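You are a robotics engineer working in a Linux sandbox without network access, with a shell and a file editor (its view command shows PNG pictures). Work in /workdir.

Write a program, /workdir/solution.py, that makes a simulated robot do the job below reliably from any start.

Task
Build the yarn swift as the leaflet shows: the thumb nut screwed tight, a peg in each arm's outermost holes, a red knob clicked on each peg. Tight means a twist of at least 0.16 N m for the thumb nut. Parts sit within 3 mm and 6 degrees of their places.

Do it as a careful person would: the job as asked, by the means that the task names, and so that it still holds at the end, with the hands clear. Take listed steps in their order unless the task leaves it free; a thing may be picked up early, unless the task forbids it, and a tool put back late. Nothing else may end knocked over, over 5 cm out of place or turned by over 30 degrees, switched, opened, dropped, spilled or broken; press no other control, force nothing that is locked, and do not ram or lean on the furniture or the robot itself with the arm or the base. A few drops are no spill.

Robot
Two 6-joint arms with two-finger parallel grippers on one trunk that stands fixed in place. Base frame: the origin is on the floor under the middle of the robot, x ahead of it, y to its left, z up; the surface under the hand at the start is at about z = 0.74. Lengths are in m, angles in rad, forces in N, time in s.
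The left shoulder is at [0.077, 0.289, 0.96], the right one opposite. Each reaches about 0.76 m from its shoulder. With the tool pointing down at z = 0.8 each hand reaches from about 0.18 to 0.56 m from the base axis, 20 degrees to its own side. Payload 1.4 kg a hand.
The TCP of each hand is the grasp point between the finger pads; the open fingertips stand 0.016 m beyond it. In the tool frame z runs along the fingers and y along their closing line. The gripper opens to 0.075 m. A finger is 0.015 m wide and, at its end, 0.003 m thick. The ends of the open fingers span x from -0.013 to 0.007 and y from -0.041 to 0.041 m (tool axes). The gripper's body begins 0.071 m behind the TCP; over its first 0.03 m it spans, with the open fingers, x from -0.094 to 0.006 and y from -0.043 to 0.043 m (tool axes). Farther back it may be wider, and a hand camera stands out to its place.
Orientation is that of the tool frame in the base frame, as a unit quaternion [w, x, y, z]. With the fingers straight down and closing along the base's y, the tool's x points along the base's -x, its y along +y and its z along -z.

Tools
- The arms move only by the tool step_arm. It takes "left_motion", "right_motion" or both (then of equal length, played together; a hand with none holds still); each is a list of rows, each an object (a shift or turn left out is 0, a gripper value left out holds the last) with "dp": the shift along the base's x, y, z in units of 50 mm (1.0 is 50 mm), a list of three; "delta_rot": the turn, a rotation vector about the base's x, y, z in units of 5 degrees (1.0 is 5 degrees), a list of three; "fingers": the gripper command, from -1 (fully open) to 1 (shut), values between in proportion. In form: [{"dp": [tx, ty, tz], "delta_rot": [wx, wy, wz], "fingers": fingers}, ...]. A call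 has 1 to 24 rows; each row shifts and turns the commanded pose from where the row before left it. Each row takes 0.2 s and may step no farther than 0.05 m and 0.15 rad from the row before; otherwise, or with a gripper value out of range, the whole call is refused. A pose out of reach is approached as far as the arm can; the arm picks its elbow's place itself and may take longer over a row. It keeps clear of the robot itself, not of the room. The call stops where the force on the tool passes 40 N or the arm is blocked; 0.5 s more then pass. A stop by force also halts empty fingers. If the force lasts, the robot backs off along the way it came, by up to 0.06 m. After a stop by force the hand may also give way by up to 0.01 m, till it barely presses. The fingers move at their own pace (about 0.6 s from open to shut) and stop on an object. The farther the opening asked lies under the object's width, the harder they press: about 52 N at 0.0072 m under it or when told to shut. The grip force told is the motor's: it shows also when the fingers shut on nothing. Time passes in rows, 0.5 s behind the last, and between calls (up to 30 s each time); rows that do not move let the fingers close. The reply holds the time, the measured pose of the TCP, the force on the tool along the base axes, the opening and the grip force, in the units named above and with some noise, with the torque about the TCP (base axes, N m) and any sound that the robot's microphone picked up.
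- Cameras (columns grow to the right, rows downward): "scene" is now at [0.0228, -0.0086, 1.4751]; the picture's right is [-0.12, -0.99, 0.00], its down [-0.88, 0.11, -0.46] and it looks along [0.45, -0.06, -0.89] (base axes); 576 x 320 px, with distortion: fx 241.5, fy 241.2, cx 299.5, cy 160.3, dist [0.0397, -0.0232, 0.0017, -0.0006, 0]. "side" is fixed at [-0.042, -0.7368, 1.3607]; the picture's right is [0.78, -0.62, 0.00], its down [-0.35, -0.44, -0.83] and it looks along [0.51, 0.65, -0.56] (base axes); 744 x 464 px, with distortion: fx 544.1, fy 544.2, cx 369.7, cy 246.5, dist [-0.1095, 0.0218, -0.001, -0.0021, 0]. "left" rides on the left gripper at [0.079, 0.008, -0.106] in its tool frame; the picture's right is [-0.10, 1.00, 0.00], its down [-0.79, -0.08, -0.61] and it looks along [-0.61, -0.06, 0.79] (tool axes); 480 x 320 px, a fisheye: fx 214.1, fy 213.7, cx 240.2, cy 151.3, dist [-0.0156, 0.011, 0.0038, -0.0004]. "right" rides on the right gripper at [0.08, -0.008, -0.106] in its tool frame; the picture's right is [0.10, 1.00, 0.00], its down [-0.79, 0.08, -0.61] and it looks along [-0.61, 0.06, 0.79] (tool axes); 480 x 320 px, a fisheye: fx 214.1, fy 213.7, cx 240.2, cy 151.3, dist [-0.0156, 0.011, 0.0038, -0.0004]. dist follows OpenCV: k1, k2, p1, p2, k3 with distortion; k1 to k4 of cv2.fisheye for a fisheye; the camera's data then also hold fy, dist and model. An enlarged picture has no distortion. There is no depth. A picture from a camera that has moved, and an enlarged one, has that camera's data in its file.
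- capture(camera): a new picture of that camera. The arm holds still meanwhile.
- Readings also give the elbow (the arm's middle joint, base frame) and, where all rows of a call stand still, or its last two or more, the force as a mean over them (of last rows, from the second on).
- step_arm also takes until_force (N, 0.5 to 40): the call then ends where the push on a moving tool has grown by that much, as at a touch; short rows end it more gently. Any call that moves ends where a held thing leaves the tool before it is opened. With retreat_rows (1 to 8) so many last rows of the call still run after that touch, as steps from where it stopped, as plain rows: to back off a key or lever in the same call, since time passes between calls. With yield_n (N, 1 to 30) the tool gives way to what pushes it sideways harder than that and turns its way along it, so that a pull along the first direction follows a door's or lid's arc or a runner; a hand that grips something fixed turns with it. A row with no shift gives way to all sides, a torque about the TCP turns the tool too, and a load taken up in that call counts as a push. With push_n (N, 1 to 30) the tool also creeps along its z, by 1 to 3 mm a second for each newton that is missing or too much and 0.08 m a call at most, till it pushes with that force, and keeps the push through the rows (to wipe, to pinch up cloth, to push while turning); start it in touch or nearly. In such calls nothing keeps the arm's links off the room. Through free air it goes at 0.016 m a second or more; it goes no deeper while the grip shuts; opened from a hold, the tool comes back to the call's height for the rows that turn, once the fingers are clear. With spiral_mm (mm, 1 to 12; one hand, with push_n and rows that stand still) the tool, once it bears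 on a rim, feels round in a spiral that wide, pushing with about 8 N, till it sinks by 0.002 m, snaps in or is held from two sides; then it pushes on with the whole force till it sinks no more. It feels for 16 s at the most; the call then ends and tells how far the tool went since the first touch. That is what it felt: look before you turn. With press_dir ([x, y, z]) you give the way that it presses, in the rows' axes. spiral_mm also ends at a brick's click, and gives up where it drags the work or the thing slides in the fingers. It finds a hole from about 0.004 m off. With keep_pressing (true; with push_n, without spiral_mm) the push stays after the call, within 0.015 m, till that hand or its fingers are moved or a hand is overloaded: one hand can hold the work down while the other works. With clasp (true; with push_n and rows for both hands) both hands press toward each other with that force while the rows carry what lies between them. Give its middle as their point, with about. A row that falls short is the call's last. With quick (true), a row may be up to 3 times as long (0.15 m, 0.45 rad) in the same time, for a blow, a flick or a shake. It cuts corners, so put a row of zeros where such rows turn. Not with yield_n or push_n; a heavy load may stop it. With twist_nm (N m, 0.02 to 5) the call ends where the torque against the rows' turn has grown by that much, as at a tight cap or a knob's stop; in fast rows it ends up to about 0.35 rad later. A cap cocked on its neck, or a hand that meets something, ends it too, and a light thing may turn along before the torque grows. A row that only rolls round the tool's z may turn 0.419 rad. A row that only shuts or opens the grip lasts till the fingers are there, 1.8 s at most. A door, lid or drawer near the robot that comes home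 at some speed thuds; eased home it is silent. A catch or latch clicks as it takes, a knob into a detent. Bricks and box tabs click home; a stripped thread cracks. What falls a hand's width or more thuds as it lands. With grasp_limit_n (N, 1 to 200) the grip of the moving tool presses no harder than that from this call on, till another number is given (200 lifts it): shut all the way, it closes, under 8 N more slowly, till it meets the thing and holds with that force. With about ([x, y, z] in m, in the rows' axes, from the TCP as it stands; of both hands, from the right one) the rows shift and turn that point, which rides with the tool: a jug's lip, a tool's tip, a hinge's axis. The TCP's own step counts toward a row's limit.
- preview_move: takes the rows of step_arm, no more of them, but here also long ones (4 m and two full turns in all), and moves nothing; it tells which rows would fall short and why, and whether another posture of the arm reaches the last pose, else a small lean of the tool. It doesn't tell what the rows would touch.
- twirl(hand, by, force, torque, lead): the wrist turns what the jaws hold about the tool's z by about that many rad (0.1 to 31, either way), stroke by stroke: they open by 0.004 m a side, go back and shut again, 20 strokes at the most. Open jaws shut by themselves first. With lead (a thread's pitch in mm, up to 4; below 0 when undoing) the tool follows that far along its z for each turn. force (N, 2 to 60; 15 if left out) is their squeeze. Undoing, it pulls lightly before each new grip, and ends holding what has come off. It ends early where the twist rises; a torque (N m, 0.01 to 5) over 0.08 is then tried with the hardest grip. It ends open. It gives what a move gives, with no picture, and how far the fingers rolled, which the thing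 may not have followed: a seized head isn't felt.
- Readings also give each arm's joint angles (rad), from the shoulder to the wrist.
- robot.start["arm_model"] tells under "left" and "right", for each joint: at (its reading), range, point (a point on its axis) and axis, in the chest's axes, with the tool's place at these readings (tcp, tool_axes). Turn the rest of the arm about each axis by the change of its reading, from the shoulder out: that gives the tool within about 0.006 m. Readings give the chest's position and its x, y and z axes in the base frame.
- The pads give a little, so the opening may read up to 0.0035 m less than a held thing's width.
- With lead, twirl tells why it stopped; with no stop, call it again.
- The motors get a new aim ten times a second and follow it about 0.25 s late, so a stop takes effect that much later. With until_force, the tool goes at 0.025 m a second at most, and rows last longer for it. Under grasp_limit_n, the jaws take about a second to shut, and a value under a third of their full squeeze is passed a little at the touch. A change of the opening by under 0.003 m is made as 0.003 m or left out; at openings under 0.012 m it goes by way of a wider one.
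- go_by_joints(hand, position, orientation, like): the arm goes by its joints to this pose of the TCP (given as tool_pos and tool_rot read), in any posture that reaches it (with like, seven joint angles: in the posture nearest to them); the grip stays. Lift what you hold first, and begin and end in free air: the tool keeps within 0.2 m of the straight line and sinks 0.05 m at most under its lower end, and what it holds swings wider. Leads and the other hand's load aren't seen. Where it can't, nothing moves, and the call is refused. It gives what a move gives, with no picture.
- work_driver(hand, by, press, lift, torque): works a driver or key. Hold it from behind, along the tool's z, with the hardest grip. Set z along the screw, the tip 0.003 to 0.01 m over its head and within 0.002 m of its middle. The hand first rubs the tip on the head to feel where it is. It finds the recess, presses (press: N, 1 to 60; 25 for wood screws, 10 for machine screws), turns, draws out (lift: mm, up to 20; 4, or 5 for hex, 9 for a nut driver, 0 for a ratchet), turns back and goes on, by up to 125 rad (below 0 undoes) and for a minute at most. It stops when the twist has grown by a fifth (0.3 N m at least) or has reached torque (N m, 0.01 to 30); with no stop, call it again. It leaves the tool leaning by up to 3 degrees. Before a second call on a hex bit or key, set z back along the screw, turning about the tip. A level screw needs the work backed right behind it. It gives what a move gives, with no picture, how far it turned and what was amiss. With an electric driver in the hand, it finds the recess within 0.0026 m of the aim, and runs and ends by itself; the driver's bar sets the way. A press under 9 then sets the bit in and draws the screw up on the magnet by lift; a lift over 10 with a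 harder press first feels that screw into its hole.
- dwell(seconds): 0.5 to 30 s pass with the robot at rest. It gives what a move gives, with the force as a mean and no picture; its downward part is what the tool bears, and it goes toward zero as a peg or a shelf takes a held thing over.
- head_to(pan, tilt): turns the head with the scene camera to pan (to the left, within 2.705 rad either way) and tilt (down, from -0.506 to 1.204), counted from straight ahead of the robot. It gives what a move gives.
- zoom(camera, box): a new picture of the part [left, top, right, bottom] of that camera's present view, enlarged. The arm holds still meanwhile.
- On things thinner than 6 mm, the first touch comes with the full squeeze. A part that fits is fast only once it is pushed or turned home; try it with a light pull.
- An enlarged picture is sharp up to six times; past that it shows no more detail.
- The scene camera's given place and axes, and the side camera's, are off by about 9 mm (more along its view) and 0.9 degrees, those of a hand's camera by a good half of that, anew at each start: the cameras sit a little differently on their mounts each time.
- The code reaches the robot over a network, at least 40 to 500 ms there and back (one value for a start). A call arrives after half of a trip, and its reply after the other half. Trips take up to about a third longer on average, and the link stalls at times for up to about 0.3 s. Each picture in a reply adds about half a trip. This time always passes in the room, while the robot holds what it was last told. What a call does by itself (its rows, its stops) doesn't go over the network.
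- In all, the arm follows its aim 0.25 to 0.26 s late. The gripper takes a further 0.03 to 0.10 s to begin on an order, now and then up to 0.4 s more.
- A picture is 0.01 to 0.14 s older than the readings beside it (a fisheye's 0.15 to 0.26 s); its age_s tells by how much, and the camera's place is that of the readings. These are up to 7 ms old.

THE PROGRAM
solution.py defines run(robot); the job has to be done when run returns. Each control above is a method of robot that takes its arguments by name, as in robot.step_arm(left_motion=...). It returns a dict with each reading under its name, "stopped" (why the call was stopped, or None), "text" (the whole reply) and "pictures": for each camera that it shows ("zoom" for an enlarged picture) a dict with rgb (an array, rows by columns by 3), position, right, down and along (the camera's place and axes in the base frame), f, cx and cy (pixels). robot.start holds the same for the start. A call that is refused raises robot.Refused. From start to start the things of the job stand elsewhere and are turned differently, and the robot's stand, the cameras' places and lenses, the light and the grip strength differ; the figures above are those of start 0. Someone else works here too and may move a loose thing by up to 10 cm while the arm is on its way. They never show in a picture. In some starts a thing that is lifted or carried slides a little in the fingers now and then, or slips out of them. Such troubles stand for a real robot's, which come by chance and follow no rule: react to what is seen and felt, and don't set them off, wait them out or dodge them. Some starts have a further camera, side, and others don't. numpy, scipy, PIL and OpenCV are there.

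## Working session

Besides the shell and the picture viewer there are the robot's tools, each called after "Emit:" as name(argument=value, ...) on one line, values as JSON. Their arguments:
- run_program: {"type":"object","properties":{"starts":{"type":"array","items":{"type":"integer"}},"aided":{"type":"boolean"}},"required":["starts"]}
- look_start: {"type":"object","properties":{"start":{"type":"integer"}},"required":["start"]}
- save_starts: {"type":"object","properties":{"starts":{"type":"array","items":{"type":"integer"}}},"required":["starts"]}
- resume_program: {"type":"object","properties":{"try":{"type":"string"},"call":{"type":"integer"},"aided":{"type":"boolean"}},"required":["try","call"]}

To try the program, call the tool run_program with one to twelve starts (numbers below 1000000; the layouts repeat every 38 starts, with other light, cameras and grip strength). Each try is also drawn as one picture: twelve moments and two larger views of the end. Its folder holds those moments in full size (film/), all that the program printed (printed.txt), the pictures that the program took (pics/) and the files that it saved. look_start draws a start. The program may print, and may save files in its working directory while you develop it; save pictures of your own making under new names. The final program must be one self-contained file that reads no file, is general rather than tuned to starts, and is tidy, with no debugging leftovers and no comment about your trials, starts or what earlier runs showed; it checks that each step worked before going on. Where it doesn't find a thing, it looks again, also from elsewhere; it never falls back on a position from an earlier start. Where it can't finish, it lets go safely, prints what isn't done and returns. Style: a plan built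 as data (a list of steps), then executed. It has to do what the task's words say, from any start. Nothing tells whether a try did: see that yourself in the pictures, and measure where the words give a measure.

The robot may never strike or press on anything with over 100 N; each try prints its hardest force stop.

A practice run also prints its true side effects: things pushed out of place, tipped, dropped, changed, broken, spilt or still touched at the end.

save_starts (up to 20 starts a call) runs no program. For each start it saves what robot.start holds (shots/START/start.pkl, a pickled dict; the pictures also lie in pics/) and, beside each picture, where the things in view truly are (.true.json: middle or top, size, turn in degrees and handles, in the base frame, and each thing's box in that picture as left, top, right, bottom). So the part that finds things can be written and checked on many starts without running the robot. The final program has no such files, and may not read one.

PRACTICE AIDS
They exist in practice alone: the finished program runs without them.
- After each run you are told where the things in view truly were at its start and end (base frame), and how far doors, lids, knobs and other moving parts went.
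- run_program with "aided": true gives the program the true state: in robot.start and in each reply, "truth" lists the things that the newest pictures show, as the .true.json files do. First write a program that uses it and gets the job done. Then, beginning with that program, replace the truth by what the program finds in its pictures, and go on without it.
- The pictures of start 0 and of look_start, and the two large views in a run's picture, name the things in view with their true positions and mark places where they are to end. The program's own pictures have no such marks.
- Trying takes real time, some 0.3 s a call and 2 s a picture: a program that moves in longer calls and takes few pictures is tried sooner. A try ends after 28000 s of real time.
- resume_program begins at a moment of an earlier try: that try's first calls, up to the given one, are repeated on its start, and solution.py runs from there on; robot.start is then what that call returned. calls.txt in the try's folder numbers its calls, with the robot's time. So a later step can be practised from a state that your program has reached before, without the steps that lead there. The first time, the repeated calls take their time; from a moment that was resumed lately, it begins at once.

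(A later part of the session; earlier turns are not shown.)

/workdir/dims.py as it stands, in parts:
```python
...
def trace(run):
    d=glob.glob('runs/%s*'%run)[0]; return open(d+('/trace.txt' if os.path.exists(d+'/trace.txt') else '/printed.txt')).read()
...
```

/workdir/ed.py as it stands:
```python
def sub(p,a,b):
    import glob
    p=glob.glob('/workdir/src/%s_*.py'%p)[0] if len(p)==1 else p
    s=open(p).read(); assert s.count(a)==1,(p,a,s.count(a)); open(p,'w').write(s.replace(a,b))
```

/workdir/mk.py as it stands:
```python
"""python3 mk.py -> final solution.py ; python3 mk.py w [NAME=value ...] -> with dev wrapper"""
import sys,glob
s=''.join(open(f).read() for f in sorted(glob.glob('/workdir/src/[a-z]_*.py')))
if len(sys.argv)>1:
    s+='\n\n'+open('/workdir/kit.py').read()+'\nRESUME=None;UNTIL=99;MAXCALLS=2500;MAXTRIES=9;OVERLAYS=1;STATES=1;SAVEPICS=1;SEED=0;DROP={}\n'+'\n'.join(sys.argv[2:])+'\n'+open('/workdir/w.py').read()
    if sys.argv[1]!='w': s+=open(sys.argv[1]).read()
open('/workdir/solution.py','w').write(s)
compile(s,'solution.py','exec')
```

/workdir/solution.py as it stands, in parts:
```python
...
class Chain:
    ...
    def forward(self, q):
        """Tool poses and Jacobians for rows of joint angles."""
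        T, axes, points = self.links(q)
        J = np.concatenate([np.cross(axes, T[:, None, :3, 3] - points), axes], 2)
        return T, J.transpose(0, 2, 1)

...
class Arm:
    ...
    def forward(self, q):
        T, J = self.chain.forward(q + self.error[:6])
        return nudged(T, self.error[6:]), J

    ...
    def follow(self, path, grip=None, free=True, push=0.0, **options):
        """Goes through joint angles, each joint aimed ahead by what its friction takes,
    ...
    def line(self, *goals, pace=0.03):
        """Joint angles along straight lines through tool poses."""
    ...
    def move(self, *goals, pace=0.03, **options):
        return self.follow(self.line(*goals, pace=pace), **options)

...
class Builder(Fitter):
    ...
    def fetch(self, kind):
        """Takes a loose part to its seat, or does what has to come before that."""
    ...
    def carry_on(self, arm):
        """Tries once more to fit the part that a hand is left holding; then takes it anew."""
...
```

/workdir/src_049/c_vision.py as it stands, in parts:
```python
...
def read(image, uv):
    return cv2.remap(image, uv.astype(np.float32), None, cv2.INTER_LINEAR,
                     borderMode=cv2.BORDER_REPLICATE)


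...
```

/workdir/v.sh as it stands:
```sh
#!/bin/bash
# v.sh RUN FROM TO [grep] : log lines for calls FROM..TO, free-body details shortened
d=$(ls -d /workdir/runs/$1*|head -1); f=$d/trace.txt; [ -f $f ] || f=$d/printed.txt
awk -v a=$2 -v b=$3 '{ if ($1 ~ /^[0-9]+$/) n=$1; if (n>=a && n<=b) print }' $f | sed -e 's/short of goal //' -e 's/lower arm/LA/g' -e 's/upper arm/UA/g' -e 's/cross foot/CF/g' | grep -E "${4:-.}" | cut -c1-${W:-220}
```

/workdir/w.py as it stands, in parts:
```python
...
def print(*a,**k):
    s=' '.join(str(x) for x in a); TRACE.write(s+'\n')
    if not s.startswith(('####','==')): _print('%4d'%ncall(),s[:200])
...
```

View /workdir/tmp/m.png

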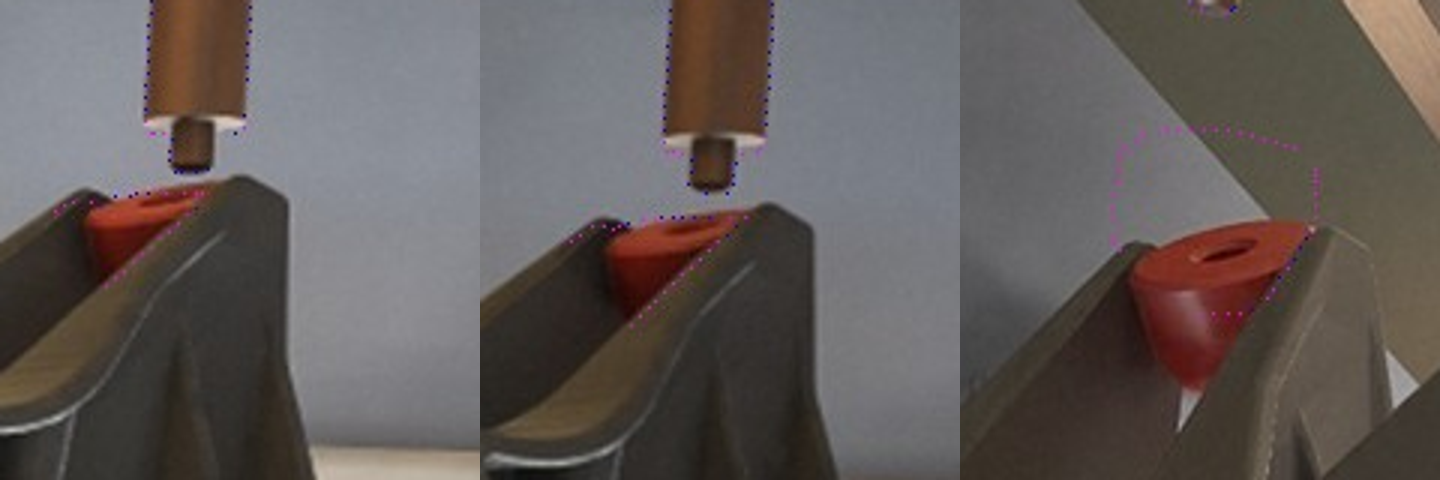

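```bash
cd /workdir && W=190 ./v.sh 050_start92 146 200 | cut -c1-170; echo; W=190 ./v.sh 050_start89 194 222 | cut -c1-170
```

```text
 146  push 4 [2.7 1.3 6.2 0.8 -1.4 -0.2] F [-2.9 -0.7 0.2] tz -0.01 open 0.0328
 146  slide_down right  
 147   soft  [2.2 1.4 -4.0 0 -0.6 0.2] F [4.7 2.6 -0.2] tz 0.02 open 0.0328
 148   soft  [3.2 1.1 -7.3 0.3 -0.5 0.1] F [-2.2 -1.7 8.1] tz -0.08 open 0.0328
 148   -> slide_down True
 148  let_go right 0.050
 149   grip 0.046 ->0.0458
 152  look [1.3 0.3 -0.6 -0.1 0.1 0] board 0.87 | foot [-1.0 -0.9 0 0 0 -0.1] 0.91/186 
#### done: put the washer on the bolt 28 calls
== checkpoint real 474s call 152
 152 take <c17.6 left LA@[625, 139, 749] pitch 33 along -25 roll 13 tilt 0>
 153  travel right [260, -370, 1010] off [-8.8 1.8 -8.4 1.2 2.0 -1.7]
 154  travel left [610, 196, 814] off [-5.7 1.8 -1.8 0.3 0.6 0.4]
 154  inspect left LA@[625, 139, 749]
 156   look [0 0.4 2.3 -0.4 0.3 0.1] board 0.94 | LA [-0.2 -0.2 0 0 0 -0.1] 0.99/319 
 162  trim 5 x [-7.0 0.4 -7.8 0 0.8 0.3] -> [-4.4 0.7 -7.1 0.1 0.6 0.5] left 4.8
put the arm with its notch up on the bolt: the left hand does not get round the LA
 162 recover
 163  soft  [-1.6 0.1 -0.5 0 0 0] F [-6.6 0.6 -1.1] tz 0.01 open 0.0462
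 164  soft  [2.0 -1.2 5.6 0 -1.5 -0.1] F [2.3 -0.5 -1.0] tz -0.05 open 0.0462
== checkpoint real 495s call 164
 165 travel left [260, 370, 1010] off [1.5 0.9 -0.1 -0.2 0.2 -0.4]
#### done: find the parts 4 calls
== checkpoint real 503s call 168
 168 take <c21.5 left LA@[625, 140, 749] pitch 25 along -44 roll 13 tilt 0>
 169  travel left [609, 209, 818] off [-5.6 1.4 -3.5 0.4 0.8 0.7]
 169  inspect left LA@[625, 140, 749]
 171   look [-0.2 -0.3 0.4 0 -0.1 -0.1] board 0.95 | LA [0 -0.1 0 0 0 0] 1.00/205 
 177  trim 5 x [-5.4 1.4 -6.4 0 1.0 0.2] -> [-3.7 0.3 -1.8 0.2 0.9 0.2] left 1.8
 178  grip 0.000 ->0.0309
 178  forget LA@[625, 139, 749]
 179  -> take True
 179 insert left foot@[456, -105, 749] 
 180  !! left {'left hand out of reach, approached as far as the arm can': "row 3 (row 3: the arm can't take that pose from this posture; short by 0.01 m and 0.0 rad)"}
put the arm with its notch up on the bolt: the left hand did not arrive
 180 recover
 181  soft  [4.7 -0.6 -2.0 -0.3 -0.8 -0.3] F [7.0 -0.9 -2.0] tz -0.07 open 0.0294
 182  soft  [6 -2 -15 -0 -0 -1] F [1.8 -0.3 -2.5] tz -0.10 open 0.0294
== checkpoint real 535s call 182
 183 !! left {'left hand out of reach, approached as far as the arm can': 'row 10 (row 10: joint 4 at its end (1 is at the shoulder); short by 0.011 m and 0.07 rad)'}
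find the parts: the left hand did not arrive
 183 recover
== checkpoint real 538s call 183
 184 travel left [360, 300, 1000] off [-0.3 -6.0 -9.4 -1.8 1.5 -2.3]
#### done: find the parts 4 calls
== checkpoint real 544s call 187
 187 insert left foot@[456, -105, 749] 
 188  travel left [408, -92, 898] off [3.6 2.2 -1.3 -0.3 -0.8 0.3]
 188  watcher left 
 189   travel right [430, -390, 1010] off [-2.5 -0.2 7.5 -0.5 -0.8 -0.3]
 190   look [-2.7 -2.6 1.5 -0.1 -0.2 -0.1] board 0.87
 190  line_up left foot@[456, -105, 749]  0.032 right 0
 192   look [1.4 0.7 -1.6 -0.2 0.1 -0.7] board 0.94 | LA [-1.6 -0.1 -2.5 0 -0.1 -0.3] 0.93/227  | foot [2.2 0.6 0 0 0 -0.2] 1.00/160 
 194   cross [-1.1 0 -0.5 -0.7 0.2 0] 0.95/229  base 0.93/169  
 198   trim 4 x [8 2 -22 0 -2 1] -> [-0.1 0.5 -2.5 0 0.3 -1.1] left 1.2
 200   look [0 0.1 -0.4 0 -0.1 0] board 0.94 | LA [0.1 -0.1 1.3 0 0.2 0] 0.95/215  | foot [0.1 -0.3 0 0 0 0] 1.00/173 

 196  look [0.7 -0.6 -0.2 0.1 0.1 -0.1] board 0.86 | foot [0.5 -0.6 0 0 0 0] 0.82/93  | LA [0.6 -0.9 0 -0.2 0 -0.1] 0.99/275 
#### done: put the arm with its notch up on the bolt 28 calls
== checkpoint real 567s call 196
 196 take <c7.8 right UA@[639, -140, 749] pitch 16 along -48 roll -14 tilt 0>
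 197  travel left [260, 370, 1010] off [1.3 0.7 -2.2 -0.5 0.2 0]
 199  grip 0.046 ->0.0460
 199  travel right [621, -204, 820] off [0.3 -1.5 0.6 -0.1 0 -0.8]
 199  inspect right UA@[639, -140, 749]
 201   look [-0.7 -0.5 5.2 -1.2 -1.1 0.3] board 0.59 | UA [0.2 -3.2 0 0 0 0.7] 0.70/372 
 207  trim 5 x [1.4 3.6 -3.9 0 -0.2 0.8] -> [1.0 3.1 -4.5 0 1.7 0.6] left 3.0
lap the other arm over it: the right hand does not get round the UA
 207 recover
 208  soft  [0 1.5 -0.8 0.1 -0.1 0.1] F [-0.6 -0.7 2.2] tz 0.03 open 0.0460
 209  soft  [0.5 0.4 4.1 0.1 -0.3 0.1] F [-0.3 -0.9 -2.0] tz 0.01 open 0.0460
== checkpoint real 645s call 209
 210 travel right [260, -370, 1010] off [3.3 -1.7 -0.8 0 -0.6 0.4]
#### done: find the parts 4 calls
== checkpoint real 651s call 213
 213 take <c10.4 right UA@[643, -137, 749] pitch 33 along 38 roll -13 tilt 0>
 214  travel right [628, -131, 814] off [0 -3.6 -0.6 -0.2 0.5 -0.4]
 214  inspect right UA@[643, -137, 749]
 216   look [3.1 -2.4 -4.6 0.5 0.9 0.1] board 0.79 | UA [-3.7 0 0 0 0 0] 1.00/346 
 220  trim 3 x [0.5 1.0 -1.8 0.1 -0.3 0.2] -> [-2.0 1.1 -1.7 -0.1 0.4 0.4] left 1.1
 221  grip 0.000 ->0.0304
 221  forget UA@[643, -141, 749]
 222  -> take True
 222 insert right LA@[464, 73, 807] 
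```

```bash
cd /workdir && cat src/a_geom.py src/b_model.py
```

```text
"""Builds the yarn swift: feet, spacer, washer, arms, thumb nut, pegs and knobs.

The arms are soft and their readings are degrees off, so every fine move is aimed by
fitting a solid model of the kit to the hand camera's pictures. The job itself is the
list PLAN at the end of the file.
"""
import contextlib
import copy
import functools
import itertools
from collections import Counter, namedtuple

import cv2
import numpy as np
from scipy.optimize import linprog, lsq_linear
from scipy.spatial import ConvexHull, cKDTree
from scipy.spatial.transform import Rotation

MM = 0.001
DEG = np.pi / 180
X, Y, Z = np.eye(3)


# --------------------------------------------------------------------------- rigid motions

def unit(v):
    return v / (np.linalg.norm(v, axis=-1, keepdims=True) + 1e-12)


def turn(rotvec):
    return cv2.Rodrigues(np.asarray(rotvec, float))[0]


def rotvec(R):
    return Rotation.from_matrix(R).as_rotvec()


def squared(R):
    """The rotation nearest to a matrix of rounded axes."""
    return Rotation.from_matrix(R).as_matrix()


def pose(p=(0, 0, 0), R=None):
    T = np.eye(4)
    T[:3, 3] = p
    if R is not None:
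        T[:3, :3] = R
    return T


def flat(x, y, z, yaw=0.0):
    return pose((x, y, z), turn(Z * yaw))


def inv(T):
    return pose(-T[:3, :3].T @ T[:3, 3], T[:3, :3].T)


def apply(T, points):
    return np.asarray(points) @ T[:3, :3].T + T[:3, 3]


def twist(d):
    """The motion that a six-vector (shift, turn) stands for."""
    return pose(d[:3], turn(d[3:]))


def untwist(T):
    return np.r_[T[:3, 3], rotvec(T[:3, :3])]


def shifted(T, v):
    return pose(T[:3, 3] + v, T[:3, :3])


def turned(T, w, about):
    R = turn(w)
    return pose(about + R @ (T[:3, 3] - about), R @ T[:3, :3])


def pose_errors(goals, poses):
    """Shift and turn, in base axes, from each pose to its goal."""
    turns = Rotation.from_matrix(goals[:, :3, :3] @ poses[:, :3, :3].transpose(0, 2, 1))
    return np.c_[goals[:, :3, 3] - poses[:, :3, 3], turns.as_rotvec()]


def nudged(poses, error):
    """Poses shifted and turned, each about its own origin, by a six-vector in base axes."""
    poses = np.array(poses)
    poses[..., :3, 3] += error[:3]
    poses[..., :3, :3] = turn(error[3:]) @ poses[..., :3, :3]
    return poses


def swing(a, b):
    """The shortest turn, as a rotation vector, from direction a to direction b."""
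    axis = np.cross(a, b)
    if np.linalg.norm(axis) < 1e-9 and a @ b < 0:
        return np.pi * unit(np.cross(a, [0.3, 0.5, 0.8]))
    return unit(axis) * np.arctan2(np.linalg.norm(axis), a @ b)


def yaw_of(T):
    return np.arctan2(T[1, 0], T[0, 0])


def tilt_of(T):
    return np.arccos(np.clip(T[2, 2], -1, 1))


def wrap(angle, period=2 * np.pi):
    return (angle + period / 2) % period - period / 2


def spun_like(T, other, step=1e-9):
    """A pose turned about its own z, by whole steps, to be as like another as it can."""
    return T @ flat(0, 0, 0, step * np.round(yaw_of(inv(T) @ other) / step))


def heading(angle):
    return np.array([np.cos(angle), np.sin(angle), 0.0])


def spread(shift_mm, turn_deg):
    """Covariance of a pose from standard deviations along and about its own axes."""
    return np.diag(np.r_[np.ones(3) * shift_mm * MM, np.ones(3) * turn_deg * DEG] ** 2)


def carry_over(cov, T):
    """A covariance given in one frame, seen from the frame that stands at T in it."""
    R, p = T[:3, :3], T[:3, 3]
    A = np.zeros((6, 6))
    A[:3, :3] = A[3:, 3:] = R.T
    A[:3, 3:] = R.T @ np.cross(np.eye(3), p).T
    return A @ cov @ A.T


# --------------------------------------------------------------------------- the solid model

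# stuff: its two hues and its lightness (see features), counted from those of the green mat
LOOKS = {"mat": (0, 0, 0), "wood": (0.35, -0.11, 0.04), "dark": (0.45, -0.05, -0.15),
         "rim": (0.42, -0.08, -0.15), "steel": (0.17, 0.09, 0.0), "white": (0.19, 0.1, 0.2),
         "brass": (0.3, -0.46, -0.22), "red": (0.95, 0.02, -0.17), "hole": (0.5, -0.2, -0.5),
         "socket": (1.2, 0.03, -0.72), "finger": (0.2, 0.1, -0.33), "shade": (0.45, -0.05, -0.32),
         "light": (0.27, 0.0, -0.05), "unknown": (0.18, 0.1, -0.55)}
GLARE = {"wood": (0.23, -0.04, 0.14), "dark": (0.33, -0.01, 0.0),      # a second look, by the light
         "brass": (0.2, -0.05, 0.2), "steel": (0.17, 0.05, -0.2), "shade": (0.18, 0.11, 0.22),
         "light": (0.0, 0.0, -0.22), "white": (0.22, 0.16, -0.16), "unknown": (0.18, 0.12, 0.2)}
STUFF = list(LOOKS)
VIVID = [STUFF.index("red"), STUFF.index("dark")]         # these show against an unknown background
PALETTE = np.array([[LOOKS[s] for s in STUFF], [GLARE.get(s, LOOKS[s]) for s in STUFF]], np.float32)


class Solid:
    """A convex solid of one stuff, given by its corners in mm."""

    def __init__(self, corners, stuff, edges=True):
        corners = np.asarray(corners, float) * MM
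        hull = ConvexHull(corners)
        self.stuff, self.hollow = STUFF.index(stuff), stuff in ("hole", "socket")
        self.corners = corners[hull.vertices]
        self.centre = (corners.max(0) + corners.min(0)) / 2
        self.radius = np.linalg.norm(corners - self.centre, axis=1).max()
        self.planes = np.unique(np.round(hull.equations, 7), axis=0)
        pieces = []
        for face, (simplex, others) in enumerate(zip(hull.simplices, hull.neighbors)):
            for k, other in enumerate(others):
                n, m = hull.equations[face, :3], hull.equations[other, :3]
                if other > face and n @ m < 0.99999:
                    a, b = corners[np.delete(simplex, k)]
                    t = np.linspace(0, 1, int(np.linalg.norm(b - a) / 0.008) + 2)[:, None]
                    line = a + t * (b - a)
                    pieces += [(p, q, n, m) for p, q in zip(line, line[1:])]
        self.pieces = np.array(pieces).reshape(-1, 4, 3)
        ends = self.pieces[:, :2].reshape(-1, 3)
        self.samples = ends[np.unique(np.round(ends / 0.004), axis=0, return_index=True)[1]]
        if not edges:
            self.pieces = self.pieces[:0]

    def hit(self, origin, rays):
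        """How far each ray goes before it enters the solid (inf if it never does)."""
        depth = np.full(len(rays), np.inf)
        to_centre = self.centre - origin
        near = np.flatnonzero(to_centre @ to_centre - (rays @ to_centre) ** 2 < self.radius ** 2)
        slope = rays[near] @ self.planes[:, :3].T
        t = -(self.planes[:, :3] @ origin + self.planes[:, 3]) / np.where(slope == 0, 1e-12, slope)
        enter = np.where(slope < 0, t, -np.inf).max(1)
        leave = np.where(slope >= 0, t, np.inf).min(1)
        inside = (enter < leave) & (enter > 0)
        depth[near[inside]] = enter[inside]
        return depth

    def moved(self, T):
        other = copy.copy(self)
        other.corners, other.centre = apply(T, self.corners), apply(T, self.centre)
        other.samples = apply(T, self.samples)
        normals = self.planes[:, :3] @ T[:3, :3].T
        other.planes = np.c_[normals, self.planes[:, 3] - normals @ T[:3, 3]]
        other.pieces = self.pieces @ T[:3, :3].T + np.outer([1, 1, 0, 0], T[:3, 3])
        return other

    def gap(self, points):
        """A lower bound of each point's distance from the solid; below zero inside it."""
        return (points @ self.planes[:, :3].T + self.planes[:, 3]).max(1)


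def box(x, y, z, stuff, edges=True):
    return Solid(list(itertools.product(x, y, z)), stuff, edges)


def lathe(profile, stuff, x=0.0, sides=32, edges=True):
    """A turned solid from (radius, height) pairs."""
    angles = np.arange(sides) * 2 * np.pi / sides
    grow = 2 / (1 + np.cos(np.pi / sides))
    return Solid([(x + grow * r * np.cos(a), grow * r * np.sin(a), z)
                  for r, z in profile for a in angles], stuff, edges)


def bore(radius, low, high, x=0.0, stuff="hole"):
    """A hole, drawn as a dark disc just under either face."""
    return lathe([(radius, low + 0.8), (radius, high - 0.8)], stuff, x, 20)


def bar(length, stuff, notch_up, holes=()):
    """A half-lapped bar with its origin under its middle."""
    half, lap = length / 2, (0, 9) if notch_up else (9, 18)
    ends = [box((s * NOTCH, s * half), (-15, 15), (0, 18), stuff) for s in (-1, 1)]
    return (ends + [box((-NOTCH, NOTCH), (-15, 15), lap, stuff), bore(4.35, *lap)]
            + [bore(4.35, 0, 18, s * x) for x in holes for s in (-1, 1)])


def finger(side):
    """One finger in the tool's axes, with its inner face at y = 0."""
    def slab(*levels):
        return [(x, side * y, z) for level, z in levels for x, y in level]
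    return [Solid(slab(*levels), "finger") for levels in zip(FINGER, FINGER[1:])]


NOTCH = 15.6
HOLES = (100, 130, 160)
FINGER = [([(6.0, 0), (6.0, 2.7), (-6.7, 2.7), (-6.7, 0)], 16.0),
          ([(6.3, 0.95), (6.3, 7.6), (-30.8, 5.3), (-30.8, 0.95)], -11.5),
          ([(8.0, 4.1), (8.0, 27.5), (-73.6, 12.0), (-73.6, 4.1)], -62.0)]
MAT, STEP = np.array([(-150, 170), (-410, 410)]), 9       # the board's extent and thickness
RACK = np.array([(41, 69), (-390, -210)])
TOP = 0.74 + STEP * MM
# where the board's post and rack hold their parts
FIXTURES = {"washer": [flat(-0.010, 0.190, 0.008)],
            "peg": [flat(0.055, y, 0.003) for y in (-0.233, -0.278, -0.323, -0.368)]}
SHAPES = {
    "board": [box(*MAT, (-1, 0), "mat"), box(*MAT, (-STEP, -1), "rim", edges=False),
              box((-190, 900), (-1200, 1200), (-30, -STEP), "wood", edges=False),
              box(*RACK, (0, 18), "wood"),
              lathe([(3.7, 0), (3.7, 18)], "wood", sides=12).moved(FIXTURES["washer"][0] @ flat(0, 0, -0.008))],
    "foot": bar(250, "dark", True)[:3] + [lathe([(3.85, 9), (3.85, 89.2), (3.05, 90)], "steel", sides=20)],
    "cross foot": bar(250, "dark", False),
    "lower arm": bar(360, "wood", True, HOLES),
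    "upper arm": bar(360, "wood", False, HOLES),
    "spacer": [lathe([(19, 0), (20, 1), (20, 7), (16, 13)], "wood"),
               lathe([(16, 12), (16, 22)], "wood"),
               lathe([(16, 21), (20, 27), (20, 33), (19, 34)], "wood"), bore(4.35, 0, 34)],
    "washer": [lathe([(16.5, 0), (17, 0.5), (17, 5.5), (16.5, 6)], "white")],
    "nut": [lathe([(9, 0), (9, 4.5)], "brass"), bore(4.5, 0, 19),
            lathe([(9, 3.7), (14.2, 6), (14.2, 17), (12.1, 19)], "brass")],
    "peg": [lathe([(2.85, 0), (3.85, 1), (3.85, 15)], "dark", sides=20),
            lathe([(6.85, 15), (6.85, 82)], "dark", sides=24),
            lathe([(3, 82), (3, 88), (2.3, 89)], "dark", sides=16)],
    "knob": [lathe([(11.4, 0), (12, 1), (12, 10), (11.6, 12), (10, 16), (6.5, 19), (2, 20)],
                   "red", sides=24), bore(3.3, 0, 8, stuff="socket")],
    "gripper": [box((-94, 10), (-50, 50), (-100, -63), "finger", edges=False),
                lathe([(36, -210), (36, -100)], "finger", x=-44, sides=12, edges=False)],
    "camera": [box((66, 104), (-22, 22), (-134, -95), "finger", edges=False),
               box((-10, 66), (-14, 14), (-136, -106), "finger", edges=False)],
    "backdrop": [Solid([(x, y, z) for x, z in ((178, -9), (328, 251), (380, -9)) for y in (-235, 235)],
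                       "unknown", edges=False),                                         # leaflet
                 box((-400, 600), (620, 700), (-9, 600), "unknown", edges=False),       # wall
                 box((-400, 180), (572, 700), (130, 185), "unknown", edges=False)],     # window sill
    "screen": [box((-900, 900), (-900, 900), (30, 40), "light", edges=False)],      # behind the fingers
    "platform": [box((-80, 157), (-432, 432), (805, 865), "unknown", edges=False)],
    "trunk": [box((-80, 110), (-355, 355), (865, 1300), "unknown", edges=False)],
}
SHADED = {"peg": [lathe([(6.9, 82.0), (6.9, 82.05)], "shade", sides=24)]}      # while under the hand
FINGERS = {side: finger(side) for side in (1, -1)}


def extent(kind):
    """Half the width, and the height, of a kind of part."""
    return np.vstack([solid.corners for solid in SHAPES[kind]]).max(0)[1:]


def upended(kind):
    return turned(pose(), X * np.pi, Z * extent(kind)[1] / 2)


class Body:
    """A thing with its pose T, in the room or, when carried, in the tool's frame.

    A part that is built in rides on its base and moves with it; home is its place there,
    or in the hand.
    """

    def __init__(self, kind, T, cov=None, carried=False):
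        self.kind, self.T, self.cov, self.carried = kind, T, cov, carried
        self.solids = list(SHAPES[kind])
        self.base, self.home, self.riders = None, None, []
        self.support, self.seen, self.tries = 0.0, 0, 0
        self.slack, self.wobble = 1.0, 3.0                # in a hand: the doubt of its place, and of its tilt

    @property
    def p(self):
        return self.T[:3, 3]

    @property
    def seat(self):
        return self.T if self.base is None else inv(self.base.T) @ self.T

    @property
    def middle(self):
        return apply(self.T, Z * extent(self.kind)[1] / 2)

    @property
    def askew(self):
        return tilt_of(self.T) > 3 * DEG

    @property
    def toppled(self):
        """0 if it stands, 1 if it lies on its side, 2 if it is upside down."""
        return round(tilt_of(self.T) / (90 * DEG))

    @property
    def rolls(self):
        """Whether it is a knob on its dome, which rests at any tilt."""
        return self.kind == "knob" and self.toppled > 0

    @property
    def expected(self):
        return self.seat if self.home is None else spun_like(self.home, self.seat)

    @property
    def chain(self):
        """The body and all that it rides on."""
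        return [self] + (self.base.chain if self.base else [])

    @property
    def family(self):
        return [self] + [body for rider in self.riders for body in rider.family]

    def place(self, T):
        seats = [rider.seat for rider in self.riders]
        self.T = pose(T[:3, 3], squared(T[:3, :3]))
        for rider, seat in zip(self.riders, seats):
            rider.place(self.T @ seat)

    def mount(self, base, seat=None):
        if self.base is not None:
            self.base.riders = [rider for rider in self.base.riders if rider is not self]
        self.base, self.home = base, seat
        if base is not None:
            base.riders = base.riders + [self]
            self.place(base.T @ seat)


def gripper(opening):
    hand = Body("gripper", pose(), spread(5, 0.5), carried=True)
    for side, solids in FINGERS.items():
        hand.solids += [solid.moved(pose(Y * side * opening / 2)) for solid in solids]
    return hand


def hand_solids(opening, load=None):
    solids = gripper(opening).solids + SHAPES["camera"]
    return solids + ([solid.moved(load.T) for solid in load.solids] if load else [])


class Room:
    """The solids of some bodies, to measure gaps from."""

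    def __init__(self, bodies):
        self.solids = [solid.moved(body.T) for body in bodies for solid in body.solids
                       if not solid.hollow]
        self.centres = np.array([solid.centre for solid in self.solids])
        self.radii = np.array([solid.radius for solid in self.solids])

    def gap(self, solids, T, enough=0.03):
        """The smallest gap, up to enough, between the room and solids that stand at T."""
        least, back = enough, inv(T)
        for mine in solids:
            centre = apply(T, mine.centre)
            apart = np.linalg.norm(self.centres - centre, axis=1) - self.radii - mine.radius
            for k in np.flatnonzero(apart < least):
                theirs = self.solids[k]
                if theirs.gap(centre[None])[0] < mine.radius + least:
                    least = min(least, theirs.gap(apply(T, mine.samples)).min(),
                                mine.gap(apply(back, theirs.samples)).min())
        return least

    def hides(self, point, eyes):
        """Whether something stands between a point and each of some eyes."""
        rays = (eyes - point).reshape(-1, 3)
        free = np.min([solid.hit(point, unit(rays)) for solid in self.solids], 0)
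        return (free < np.linalg.norm(rays, axis=1)).reshape(eyes.shape[:-1])

    def floor(self, points, below):
        """How high the tops under points are, of the solids that begin below a height."""
        eye = points.mean(0) + 30 * Z
        rays = unit(points - eye)
        near = np.linalg.norm((self.centres - eye)[:, :2], axis=1) < self.radii + np.ptp(points, axis=0).max()
        depths = [solid.hit(eye, rays) for solid in itertools.compress(self.solids, near)
                  if solid.corners[:, 2].min() < max(below, TOP)]
        return np.maximum(eye[2] + np.min(depths, 0, initial=np.inf) * rays[:, 2], TOP - STEP * MM)

    def let_down(self, body):
        """Moves a body up or down, and tips it, till it rests with its middle as low as can be."""
        points, tips = np.vstack([solid.samples for solid in body.solids if not solid.hollow]), False
        for most in (0.4, 0.3, 0.2, 0.1, 0):
            P = apply(body.T, points)
            floor = self.floor(P, body.middle[2])
            tips |= np.ptp(floor) > 0.002 and not body.rolls
            if not tips or not most:
                break
            rise, a, b = linprog(X, -np.c_[np.ones(len(P)), (P - body.middle)[:, :2]], P[:, 2] - floor,
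                                 bounds=[(None, None), (-most, most), (-most, most)]).x
            body.T = shifted(turned(body.T, np.array([b, -a, 0]), body.middle), Z * rise)
        body.T = shifted(body.T, Z * (floor - P[:, 2]).max())
        return body

    def wrist_gap(self, arm, q):
        """The smallest gap between the room and the motors of a wrist, over rows of joint angles."""
        motors = arm.chain.links(q + arm.error[:6])[2][:, 3:5].reshape(-1, 3)
        return min(solid.gap(motors).min() for solid in self.solids) - 0.055
```

```bash
cd /workdir && cat src/e_find.py
```

```text
# --------------------------------------------------------------------------- finding the parts

CELL = 2 * MM                                             # the grid of a view from above
GRID = np.mgrid[-0.22:0.24:CELL, -0.5:0.5:CELL, 0:1].transpose(1, 2, 3, 0)[:, :, 0]
BARS = ("foot", "cross foot", "lower arm", "upper arm")
ALIKE = (BARS, ("washer",), ("peg",), ("knob",), ("spacer", "nut"))
# degrees from upright at which a part can rest on a level top
TILTS = {**dict.fromkeys(BARS, (0, 90)), "foot": (0,), "spacer": (0, 90), "washer": (0,),
         "nut": (0, 90, 180), "peg": (90, 0), "knob": (0, 90, 125, 160)}
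LEVELS = {"foot": 0.018, "lower arm": 0.076}              # tops of the swift that a part can fall on


def on_top(body, shift=4.0, yaw=3.0):
    """How the pose of a thing that rests on something may differ from what is known of it."""
    turns = 15 if body.rolls else [0.01, 0.01, yaw * (4 if body.toppled == 1 else 1)]
    return carry_over(spread([shift, shift, 0.02], turns), shifted(body.T, -body.middle))


def posed(kind, middle, yaw, tilt):
    """A part about a middle, with its axis leant by some degrees toward a yaw."""
    R = turn(Z * yaw) @ turn(Y * tilt * DEG) @ turn(Z * np.pi / 2 * (kind in BARS))
    return Body(kind, pose(middle, R) @ pose(-Z * extent(kind)[1] / 2))


def course(body):
    """The yaw with which posed gives a body's pose; a bar on its side may need the opposite."""
    return yaw_of(body.T) - np.pi / 2 if body.kind in BARS else np.arctan2(body.T[1, 2], body.T[0, 2])


def favour(tones, stuff, behind):
    """How much more like a stuff colours are than like what else would show there."""
    misfits = [np.min([np.linalg.norm((tones - looks[k]) * [1, 1, 0.6], axis=-1) for looks in PALETTE], 0)
               for k in (behind, stuff)]
    return np.subtract(*np.minimum(misfits, 0.45)) * (behind != STUFF.index("unknown"))


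def find_board(sight):
    """The pose of the board that best covers the green in the first view."""
    view, cell = sight.views[0], 4 * MM
    grid = np.mgrid[0:0.9:cell, -0.8:0.8:cell, TOP:TOP + 1].transpose(1, 2, 3, 0)[:, :, 0]
    uv = view.project(apply(inv(sight.C), grid))
    green = (read(view.green, uv) - 0.02) * view.shows(uv)
    plan = np.mgrid[-0.32:0.321:cell, -0.48:0.481:cell, 0:1].transpose(1, 2, 3, 0)[:, :, 0]
    best = (0.2, None)
    for yaw in np.arange(-20, 21) * DEG:
        xy = (plan @ turn(Z * yaw))[..., :2] / MM
        on_mat, on_rack = (((xy > part[:, 0]) & (xy < part[:, 1])).all(-1) for part in (MAT, RACK))
        score = cv2.filter2D(green, -1, (on_mat - 2.0 * on_rack) / on_mat.sum(),
                             borderType=cv2.BORDER_CONSTANT)
        if score.max() > best[0]:
            best = (score.max(), flat(*grid[np.unravel_index(score.argmax(), score.shape)], yaw))
    return best[1]


class Search:
    """Looks for parts in what a sight shows beyond the bodies that are known, other than
    where phantoms turned out not to be. Parts that are astray may have fallen anyhow."""

    def __init__(self, sight, bodies, phantoms=(), astray=False):
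        self.sight, self.bodies, self.board = sight, list(bodies), bodies[0]
        self.phantoms, self.astray = phantoms, astray
        self.room = Room([body for body in bodies if not body.carried])

    def spots(self, kind, tilt, level, count):
        """The middles and yaws at which a part's top view best matches the pictures."""
        part, radius = posed(kind, (0, 0, 0), 0, tilt), extent(kind)[0]
        level = level - min(apply(part.T, solid.corners)[:, 2].min() for solid in part.solids)
        half = 0.19 if kind in BARS else 0.05
        plan = np.mgrid[-half:half + 1e-6:CELL, -half:half + 1e-6:CELL, -3:-2].reshape(3, -1).T
        depth, stuffs, _ = cast([(part, pose(-3 * Z) @ part.T)], unit(plan))
        P = apply(inv(self.sight.C) @ self.board.T,
                  GRID + Z * (level + 3 - np.median(depth[np.isfinite(depth)])))
        depth, behind, _ = (a.reshape(P.shape[:2]) for a in cast(
            self.sight.place(self.bodies), unit(P.reshape(-1, 3))))
        tones, seen = np.zeros(P.shape, np.float32), np.zeros(P.shape[:2], bool)
        for view in self.sight.views:
            uv = view.project(P)
            shown = view.shows(uv) & (P[..., 2] > 0.02)
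            tones[shown], seen[shown] = read(view.tones, uv)[shown], True
        seen &= depth > np.linalg.norm(P, axis=-1) - 0.004
        side = int(np.sqrt(len(plan)))
        layers = [(favour(tones, stuff, behind) * seen,
                   np.float32(stuffs == stuff).reshape(side, side) * (3 if STUFF[stuff] == "hole" else 1))
                  for stuff in set(stuffs) - {STUFF.index("unknown")}]
        yaws = np.arange(0, 180, 3) if kind in BARS else np.arange(0, 360, 15) if tilt else [0]
        scores = np.zeros((len(yaws), *seen.shape), np.float32)
        for score, yaw in zip(scores, yaws):
            spin = cv2.getRotationMatrix2D((side // 2, side // 2), float(yaw), 1)
            for gain, mask in layers:
                score += cv2.filter2D(gain, -1, cv2.warpAffine(mask, spin, (side, side)),
                                      borderType=cv2.BORDER_CONSTANT)
        score, found = scores.max(0), []
        for _ in range(count):
            k = np.unravel_index(score.argmax(), score.shape)
            yaw = yaws[scores[(slice(None), *k)].argmax()] * DEG
            found.append((apply(self.board.T, GRID[k] + Z * level), yaw + yaw_of(self.board.T)))
            away = np.abs((GRID - GRID[k]) @ turn(Z * yaw))
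            score[(away[..., 0] < 1.5 * radius) & (away[..., 1] < (half if kind in BARS else 1.5 * radius))] = -np.inf
        return found

    def gain(self, body):
        """By how much the colours are better explained with the body: summed over its
        area in square mm, and on average."""
        M = self.sight.frame(body) @ body.T
        corners = apply(M, np.vstack([solid.corners for solid in body.solids]))
        view = max(self.sight.views, key=lambda v: v.f[0] * v.shows(v.project(corners)).mean() ** 3)
        low, high = (np.clip(f(view.project(corners), 0), 0, view.size) for f in (np.min, np.max))
        step = max(1, np.sqrt(np.prod(high - low) / 8000))
        uv = np.mgrid[low[0]:high[0] + 1:step, low[1]:high[1] + 1:step].reshape(2, -1).T
        uv = uv[view.shows(uv, 0)]
        if len(uv) < 20:
            return 0.0, 0.0
        rays = view.rays(uv)
        depth, stuff, _ = cast([(body, M)], rays)
        far, behind, _ = cast(self.sight.place([b for b in self.bodies if b is not body]), rays)
        tones = read(view.tones, uv[None])[0]
        shown = depth < far - 0.001
        gains = favour(tones, stuff, behind)[shown]
        return gains @ (step * depth[shown] / view.f[0] / MM) ** 2, gains.sum() / max(len(gains), 20)

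    def trial(self, kind, T):
        """A part fitted to the pictures from a pose."""
        body = Body(kind, T)
        body.cov = on_top(body)
        self.sight.fit(self.bodies + [body], [body], (6, 4, 3), camera=False, only=[body])
        body.total, body.mean = self.gain(body)
        body.merit = body.total * (0.3 + body.support) * (1 if not body.toppled else 0.85 if self.astray else 0.75)
        return body

    def rests(self, kind, middle, yaw, tilt):
        """The poses in which a part can rest so that its middle shows about where a point does."""
        held = [T for T in (self.board.T @ T for T in FIXTURES.get(kind, []))
                if np.linalg.norm((T[:3, 3] - middle)[:2]) < 0.012]
        if held and not tilt:
            return held
        eye, found = self.sight.C[:3, 3], []
        for aside in np.array([(0, 0, 0), X, -X, Y, -Y]) * 0.004:
            point = middle + aside
            for _ in range(3):
                part = self.room.let_down(posed(kind, point, yaw, tilt))
                if abs(part.middle[2] - point[2]) < 0.003:
                    if all(abs(other.middle[2] - part.middle[2]) > 0.003 or other.T[:3, 2] @ part.T[:3, 2] < 0.99
                           for other in found):
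                        found.append(part)
                    break
                point = eye + (point - eye) * (part.middle - eye)[2] / (point - eye)[2]
        return [part.T for part in found]

    def resettle(self, body, thorough=False):
        """The best of the ways in which a part can rest about where it seems to be."""
        for thorough in (thorough, False):
            tilts = TILTS[body.kind] if thorough else {tilt_of(body.T) / DEG if body.rolls else 90 * body.toppled,
                                                       *TILTS[body.kind][:1 + (body.kind == "peg")]}
            turns = np.arange(0, 360, 30 if thorough and body.kind not in BARS else 180) * DEG
            poses = [T for tilt in tilts for more in (turns if tilt % 180 else [0])
                     for T in self.rests(body.kind, body.middle, course(body) + more, tilt)]
            body = max([self.trial(body.kind, T) for T in poses], key=lambda b: b.merit, default=body)
        return body

    def find(self, kinds, sure=0.55):
        """As many of these kinds of parts as the pictures show with that much support."""
        known = len(self.bodies)
        for group in ALIKE:
            wanted = [kind for kind in kinds if kind in group]
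            self.accept([self.trial(kind, self.board.T @ T) for kind in set(wanted)
                         for T in FIXTURES.get(kind, [])], wanted, sure)
            while wanted and self.accept(self.trials(wanted), wanted, sure):
                pass
        return self.bodies[known:]

    def trials(self, wanted):
        levels = [0] + [level for kind, level in LEVELS.items() if self.astray and any(
            body.kind == kind and (body.base or kind == "foot") for body in self.bodies)]
        found = []
        for kind in sorted(set(wanted)):
            tilts = TILTS[kind][:2 if self.astray or kind not in (*BARS, "peg") else 1]
            found += [self.trial(kind, T) for tilt, level in itertools.product(tilts, levels)
                      for spot in self.spots(kind, tilt, level, len(wanted) + 2)
                      for T in self.rests(kind, *spot, tilt)]
        return [self.resettle(body) if self.astray or body.kind not in BARS else body
                for body in found if body.merit > 15]

    def accept(self, trials, wanted, sure):
        count = len(wanted)
        for body in sorted(trials, key=lambda b: -b.merit):
            if (body.kind in wanted and body.support > sure
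                    and not any(other.kind == body.kind and np.linalg.norm(other.middle - body.middle) < 0.015
                                for other in self.phantoms)
                    and self.gain(body)[0] > max(0.7 * body.total, 15)):
                wanted.remove(body.kind)
                self.bodies.append(body)
        return len(wanted) < count
```

```bash
cd /workdir && cat > t81.py <<'E'
import glob,re,sys
from collections import Counter,defaultdict
C=defaultdict(Counter); odd=[]
for d in sorted(sum((glob.glob('runs/%s*'%r) for r in sys.argv[1:]),[])):
    try: L=open(d+'/trace.txt').read().split('\n')
    except: continue
    kind=None; seq=''
    def flush():
        global seq
        if kind and seq:
            C[kind][seq]+=1
            if len(seq)>2: odd.append((d[5:],n0,kind,seq))
        seq=''
    for l in L:
        m=re.match(r'\s*(\d+)\s+take <.*?(?:left|right) ([a-z ]+)@',l)
        if m: flush(); kind=m.group(2); n0=m.group(1)
        m=re.search(r'-> (press_knob|press_peg|slide_down) (True|False)',l)
        if m: seq+=m.group(2)[0]
        if re.match(r'\s*\d+\s+recover',l) and seq: seq+='|'
        if re.match(r'\s*\d+\s+put_aside',l): seq+='a'
    flush()
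for k,c in C.items(): print(k,dict(c))
for o in odd: print(*o)
E
python3 t81.py 049 050; echo; python3 t81.py 048 | head -8
```

```text
cross foot {'T': 24, 'a': 1}
spacer {'T': 23, 'FT': 1}
washer {'T': 24}
lower arm {'F|F|a': 1, 'T': 23, 'FT': 1}
upper arm {'T': 23, 'FT': 1}
nut {'T': 24}
peg {'T': 93, 'FT': 3}
knob {'T': 95, 'F|FFFF|a': 1, 'FT': 1}
049_start76 143 lower arm F|F|a
050_start95 498 knob F|FFFF|a

cross foot {'T': 12}
spacer {'T': 11, 'FFFF|T': 1}
washer {'T': 12}
lower arm {'T': 12}
upper arm {'T': 12}
nut {'FT': 1, 'T': 11}
peg {'T': 48}
knob {'T': 41, 'F|a||': 1, 'a': 1, 'a|': 1}
```

```bash
cd /workdir && for k in peg nut washer spacer "lower arm"; do echo "== $k"; python3 t62.py "$k" 049 050 | cut -c1-120 | grep -v IGN | head -12; done; awk 'length>120{print FILENAME": "FNR": "length}' src/*.py; python3 -m pyflakes --version 2>&1 | head -1
```

```text
== peg
261 accepted old 261 new 261
support pct [0.07 0.72 0.92] seen [32. 43. 48.] base [0.89 0.94 0.97]
mean [ 0.13 -0.01 -0.47  0.01  0.05 -0.01] sd [0.29 0.11 0.75 0.05 0.25 0.02]
== nut
60 accepted old 60 new 60
support pct [0.   0.13 0.24] seen [20.85 24.   28.  ] base [0.78 0.89 0.93]
mean [-0.11 -0.04  0.27 -0.01 -0.04  0.  ] sd [0.47 0.15 0.76 0.03 0.09 0.01]
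== washer
40 accepted old 38 new 39
support pct [0.09 0.15 0.67] seen [14.95 18.   20.  ] base [0.83 0.91 0.94]
mean [-0.1  -0.2   0.38 -0.04  0.01  0.01] sd [0.41 0.36 0.49 0.04 0.08 0.02]
== spacer
42 accepted old 42 new 42
support pct [0.1  0.78 0.88] seen [22.15 31.   34.  ] base [0.79 0.86 0.9 ]
mean [ 0.12 -0.21  0.25 -0.09 -0.11  0.02] sd [0.4  0.14 0.7  0.08 0.14 0.02]
== lower arm
python3.13: No module named pyflakesmultiprocessing.pool.RemoteTraceback: 
"""
Traceback (most recent call last):
  File "/workdir/t62.py", line 13, in job
    b.cross_look(arm,other,base); Sight.fit=f
    ~~~~~~~~~~~~^^^^^^^^^^^^^^^^
  File "/workdir/src/f_bench.py", line 221, in cross_look
    raise Setback(f"the cameras disagree about the {part.kind}")
rp.Setback: the cameras disagree about the lower arm
"""

The above exception was the direct cause of the following exception:

Traceback (most recent call last):
  File "/workdir/t62.py", line 29, in <module>
    with mp.Pool(2) as p: res=p.map(job,[j for j,_ in jobs],8)
                              ~~~~~^^^^^^^^^^^^^^^^^^^^^^^^^^^
rp.Setback: the cameras disagree about the lower arm
```

```bash
cd /workdir && python3 mk.py && python3 - <<'E'
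import ast,re,collections
s=open('solution.py').read(); t=ast.parse(s)
names=collections.Counter(re.findall(r'[A-Za-z_]\w*',s))
defs=set()
for n in ast.walk(t):
    if isinstance(n,(ast.FunctionDef,ast.ClassDef)):
        defs.add(n.name)
        if isinstance(n,ast.FunctionDef):
            used={x.id for x in ast.walk(n) if isinstance(x,ast.Name) and isinstance(x.ctx,ast.Load)}
            for a in n.args.args:
                if a.arg not in used and a.arg!='self': print('unused arg',n.name,a.arg)
            for x in ast.walk(n):
                if isinstance(x,ast.Name) and isinstance(x.ctx,ast.Store) and x.id not in used and x.id!='_': print('unused local',n.name,x.id)
    if isinstance(n,ast.Name) and isinstance(n.ctx,ast.Store): defs.add(n.id)
    if isinstance(n,ast.Attribute) and isinstance(n.ctx,ast.Store): defs.add(n.attr)
    if isinstance(n,ast.alias): defs.add(n.asname or n.name)
print([d for d in defs if names[d]<2])
print(len(s.split('\n')), max(map(len,s.split('\n'))))
print([l.strip() for l in s.split('\n') if 'print(' in l or 'open(' in l])
print([l.strip() for l in s.split('\n') if re.search(r'#.*\b(trial|start|run|tried|earlier|was )',l)])
E
```

```text
unused local correct poses
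[]
2374 120
['print(f"the {part.kind} did not go in; once more")', 'print(f"{name}: {trouble}")', 'print("Not done:", "; ".join(step[0] for step in PLAN[index:]))', 'print("The yarn swift is built.")']
[]
```

```bash
cd /workdir && python3 - <<'E'
from ed import sub
sub('d', """        poses, J = self.forward(self.q)
        H = np.c_[J[0], np.eye(6)]
""", """        H = np.c_[self.forward(self.q)[1][0], np.eye(6)]
""")
sub('h', "arm.follow(np.vstack([arm.line(*way[1:], pace=0.008)]), free=False)", "arm.move(*way[1:], pace=0.008, free=False)")
sub('i', """                self.carry_on(holder) if holder else self.fetch(kind)
""", """                if holder:
                    self.carry_on(holder)
                else:
                    self.fetch(kind)
""")
E
python3 mk.py && rm -rf src_050 && cp -r src src_050 && cp solution.py solution_050.py && tail -25 solution.py && grep -c "" solution.py && grep -n "pickle\|open(\|truth\|aided" solution.py
```

```text
    *[(f"click knob {n} onto a peg", Builder.build, "knob", n) for n in (1, 2, 3, 4)],
    ("turn the arms into line with the feet", Builder.align_arms),
    ("take the hands away and check the swift", Builder.review),
]
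TRIES = 6


def run(robot):
    """Works through the plan; after a setback it goes through it again from the top."""
    builder, setbacks, index = Builder(robot), Counter(), 0
    while index < len(PLAN):
        name, action, *arguments = PLAN[index]
        try:
            action(builder, *arguments)
            index += 1
        except builder.troubles as trouble:
            print(f"{name}: {trouble}")
            setbacks[name] += 1
            builder.recover()
            if setbacks[name] == TRIES:
                builder.give_up()
                print("Not done:", "; ".join(step[0] for step in PLAN[index:]))
                return
            index = 0
    print("The yarn swift is built.")
2375
```

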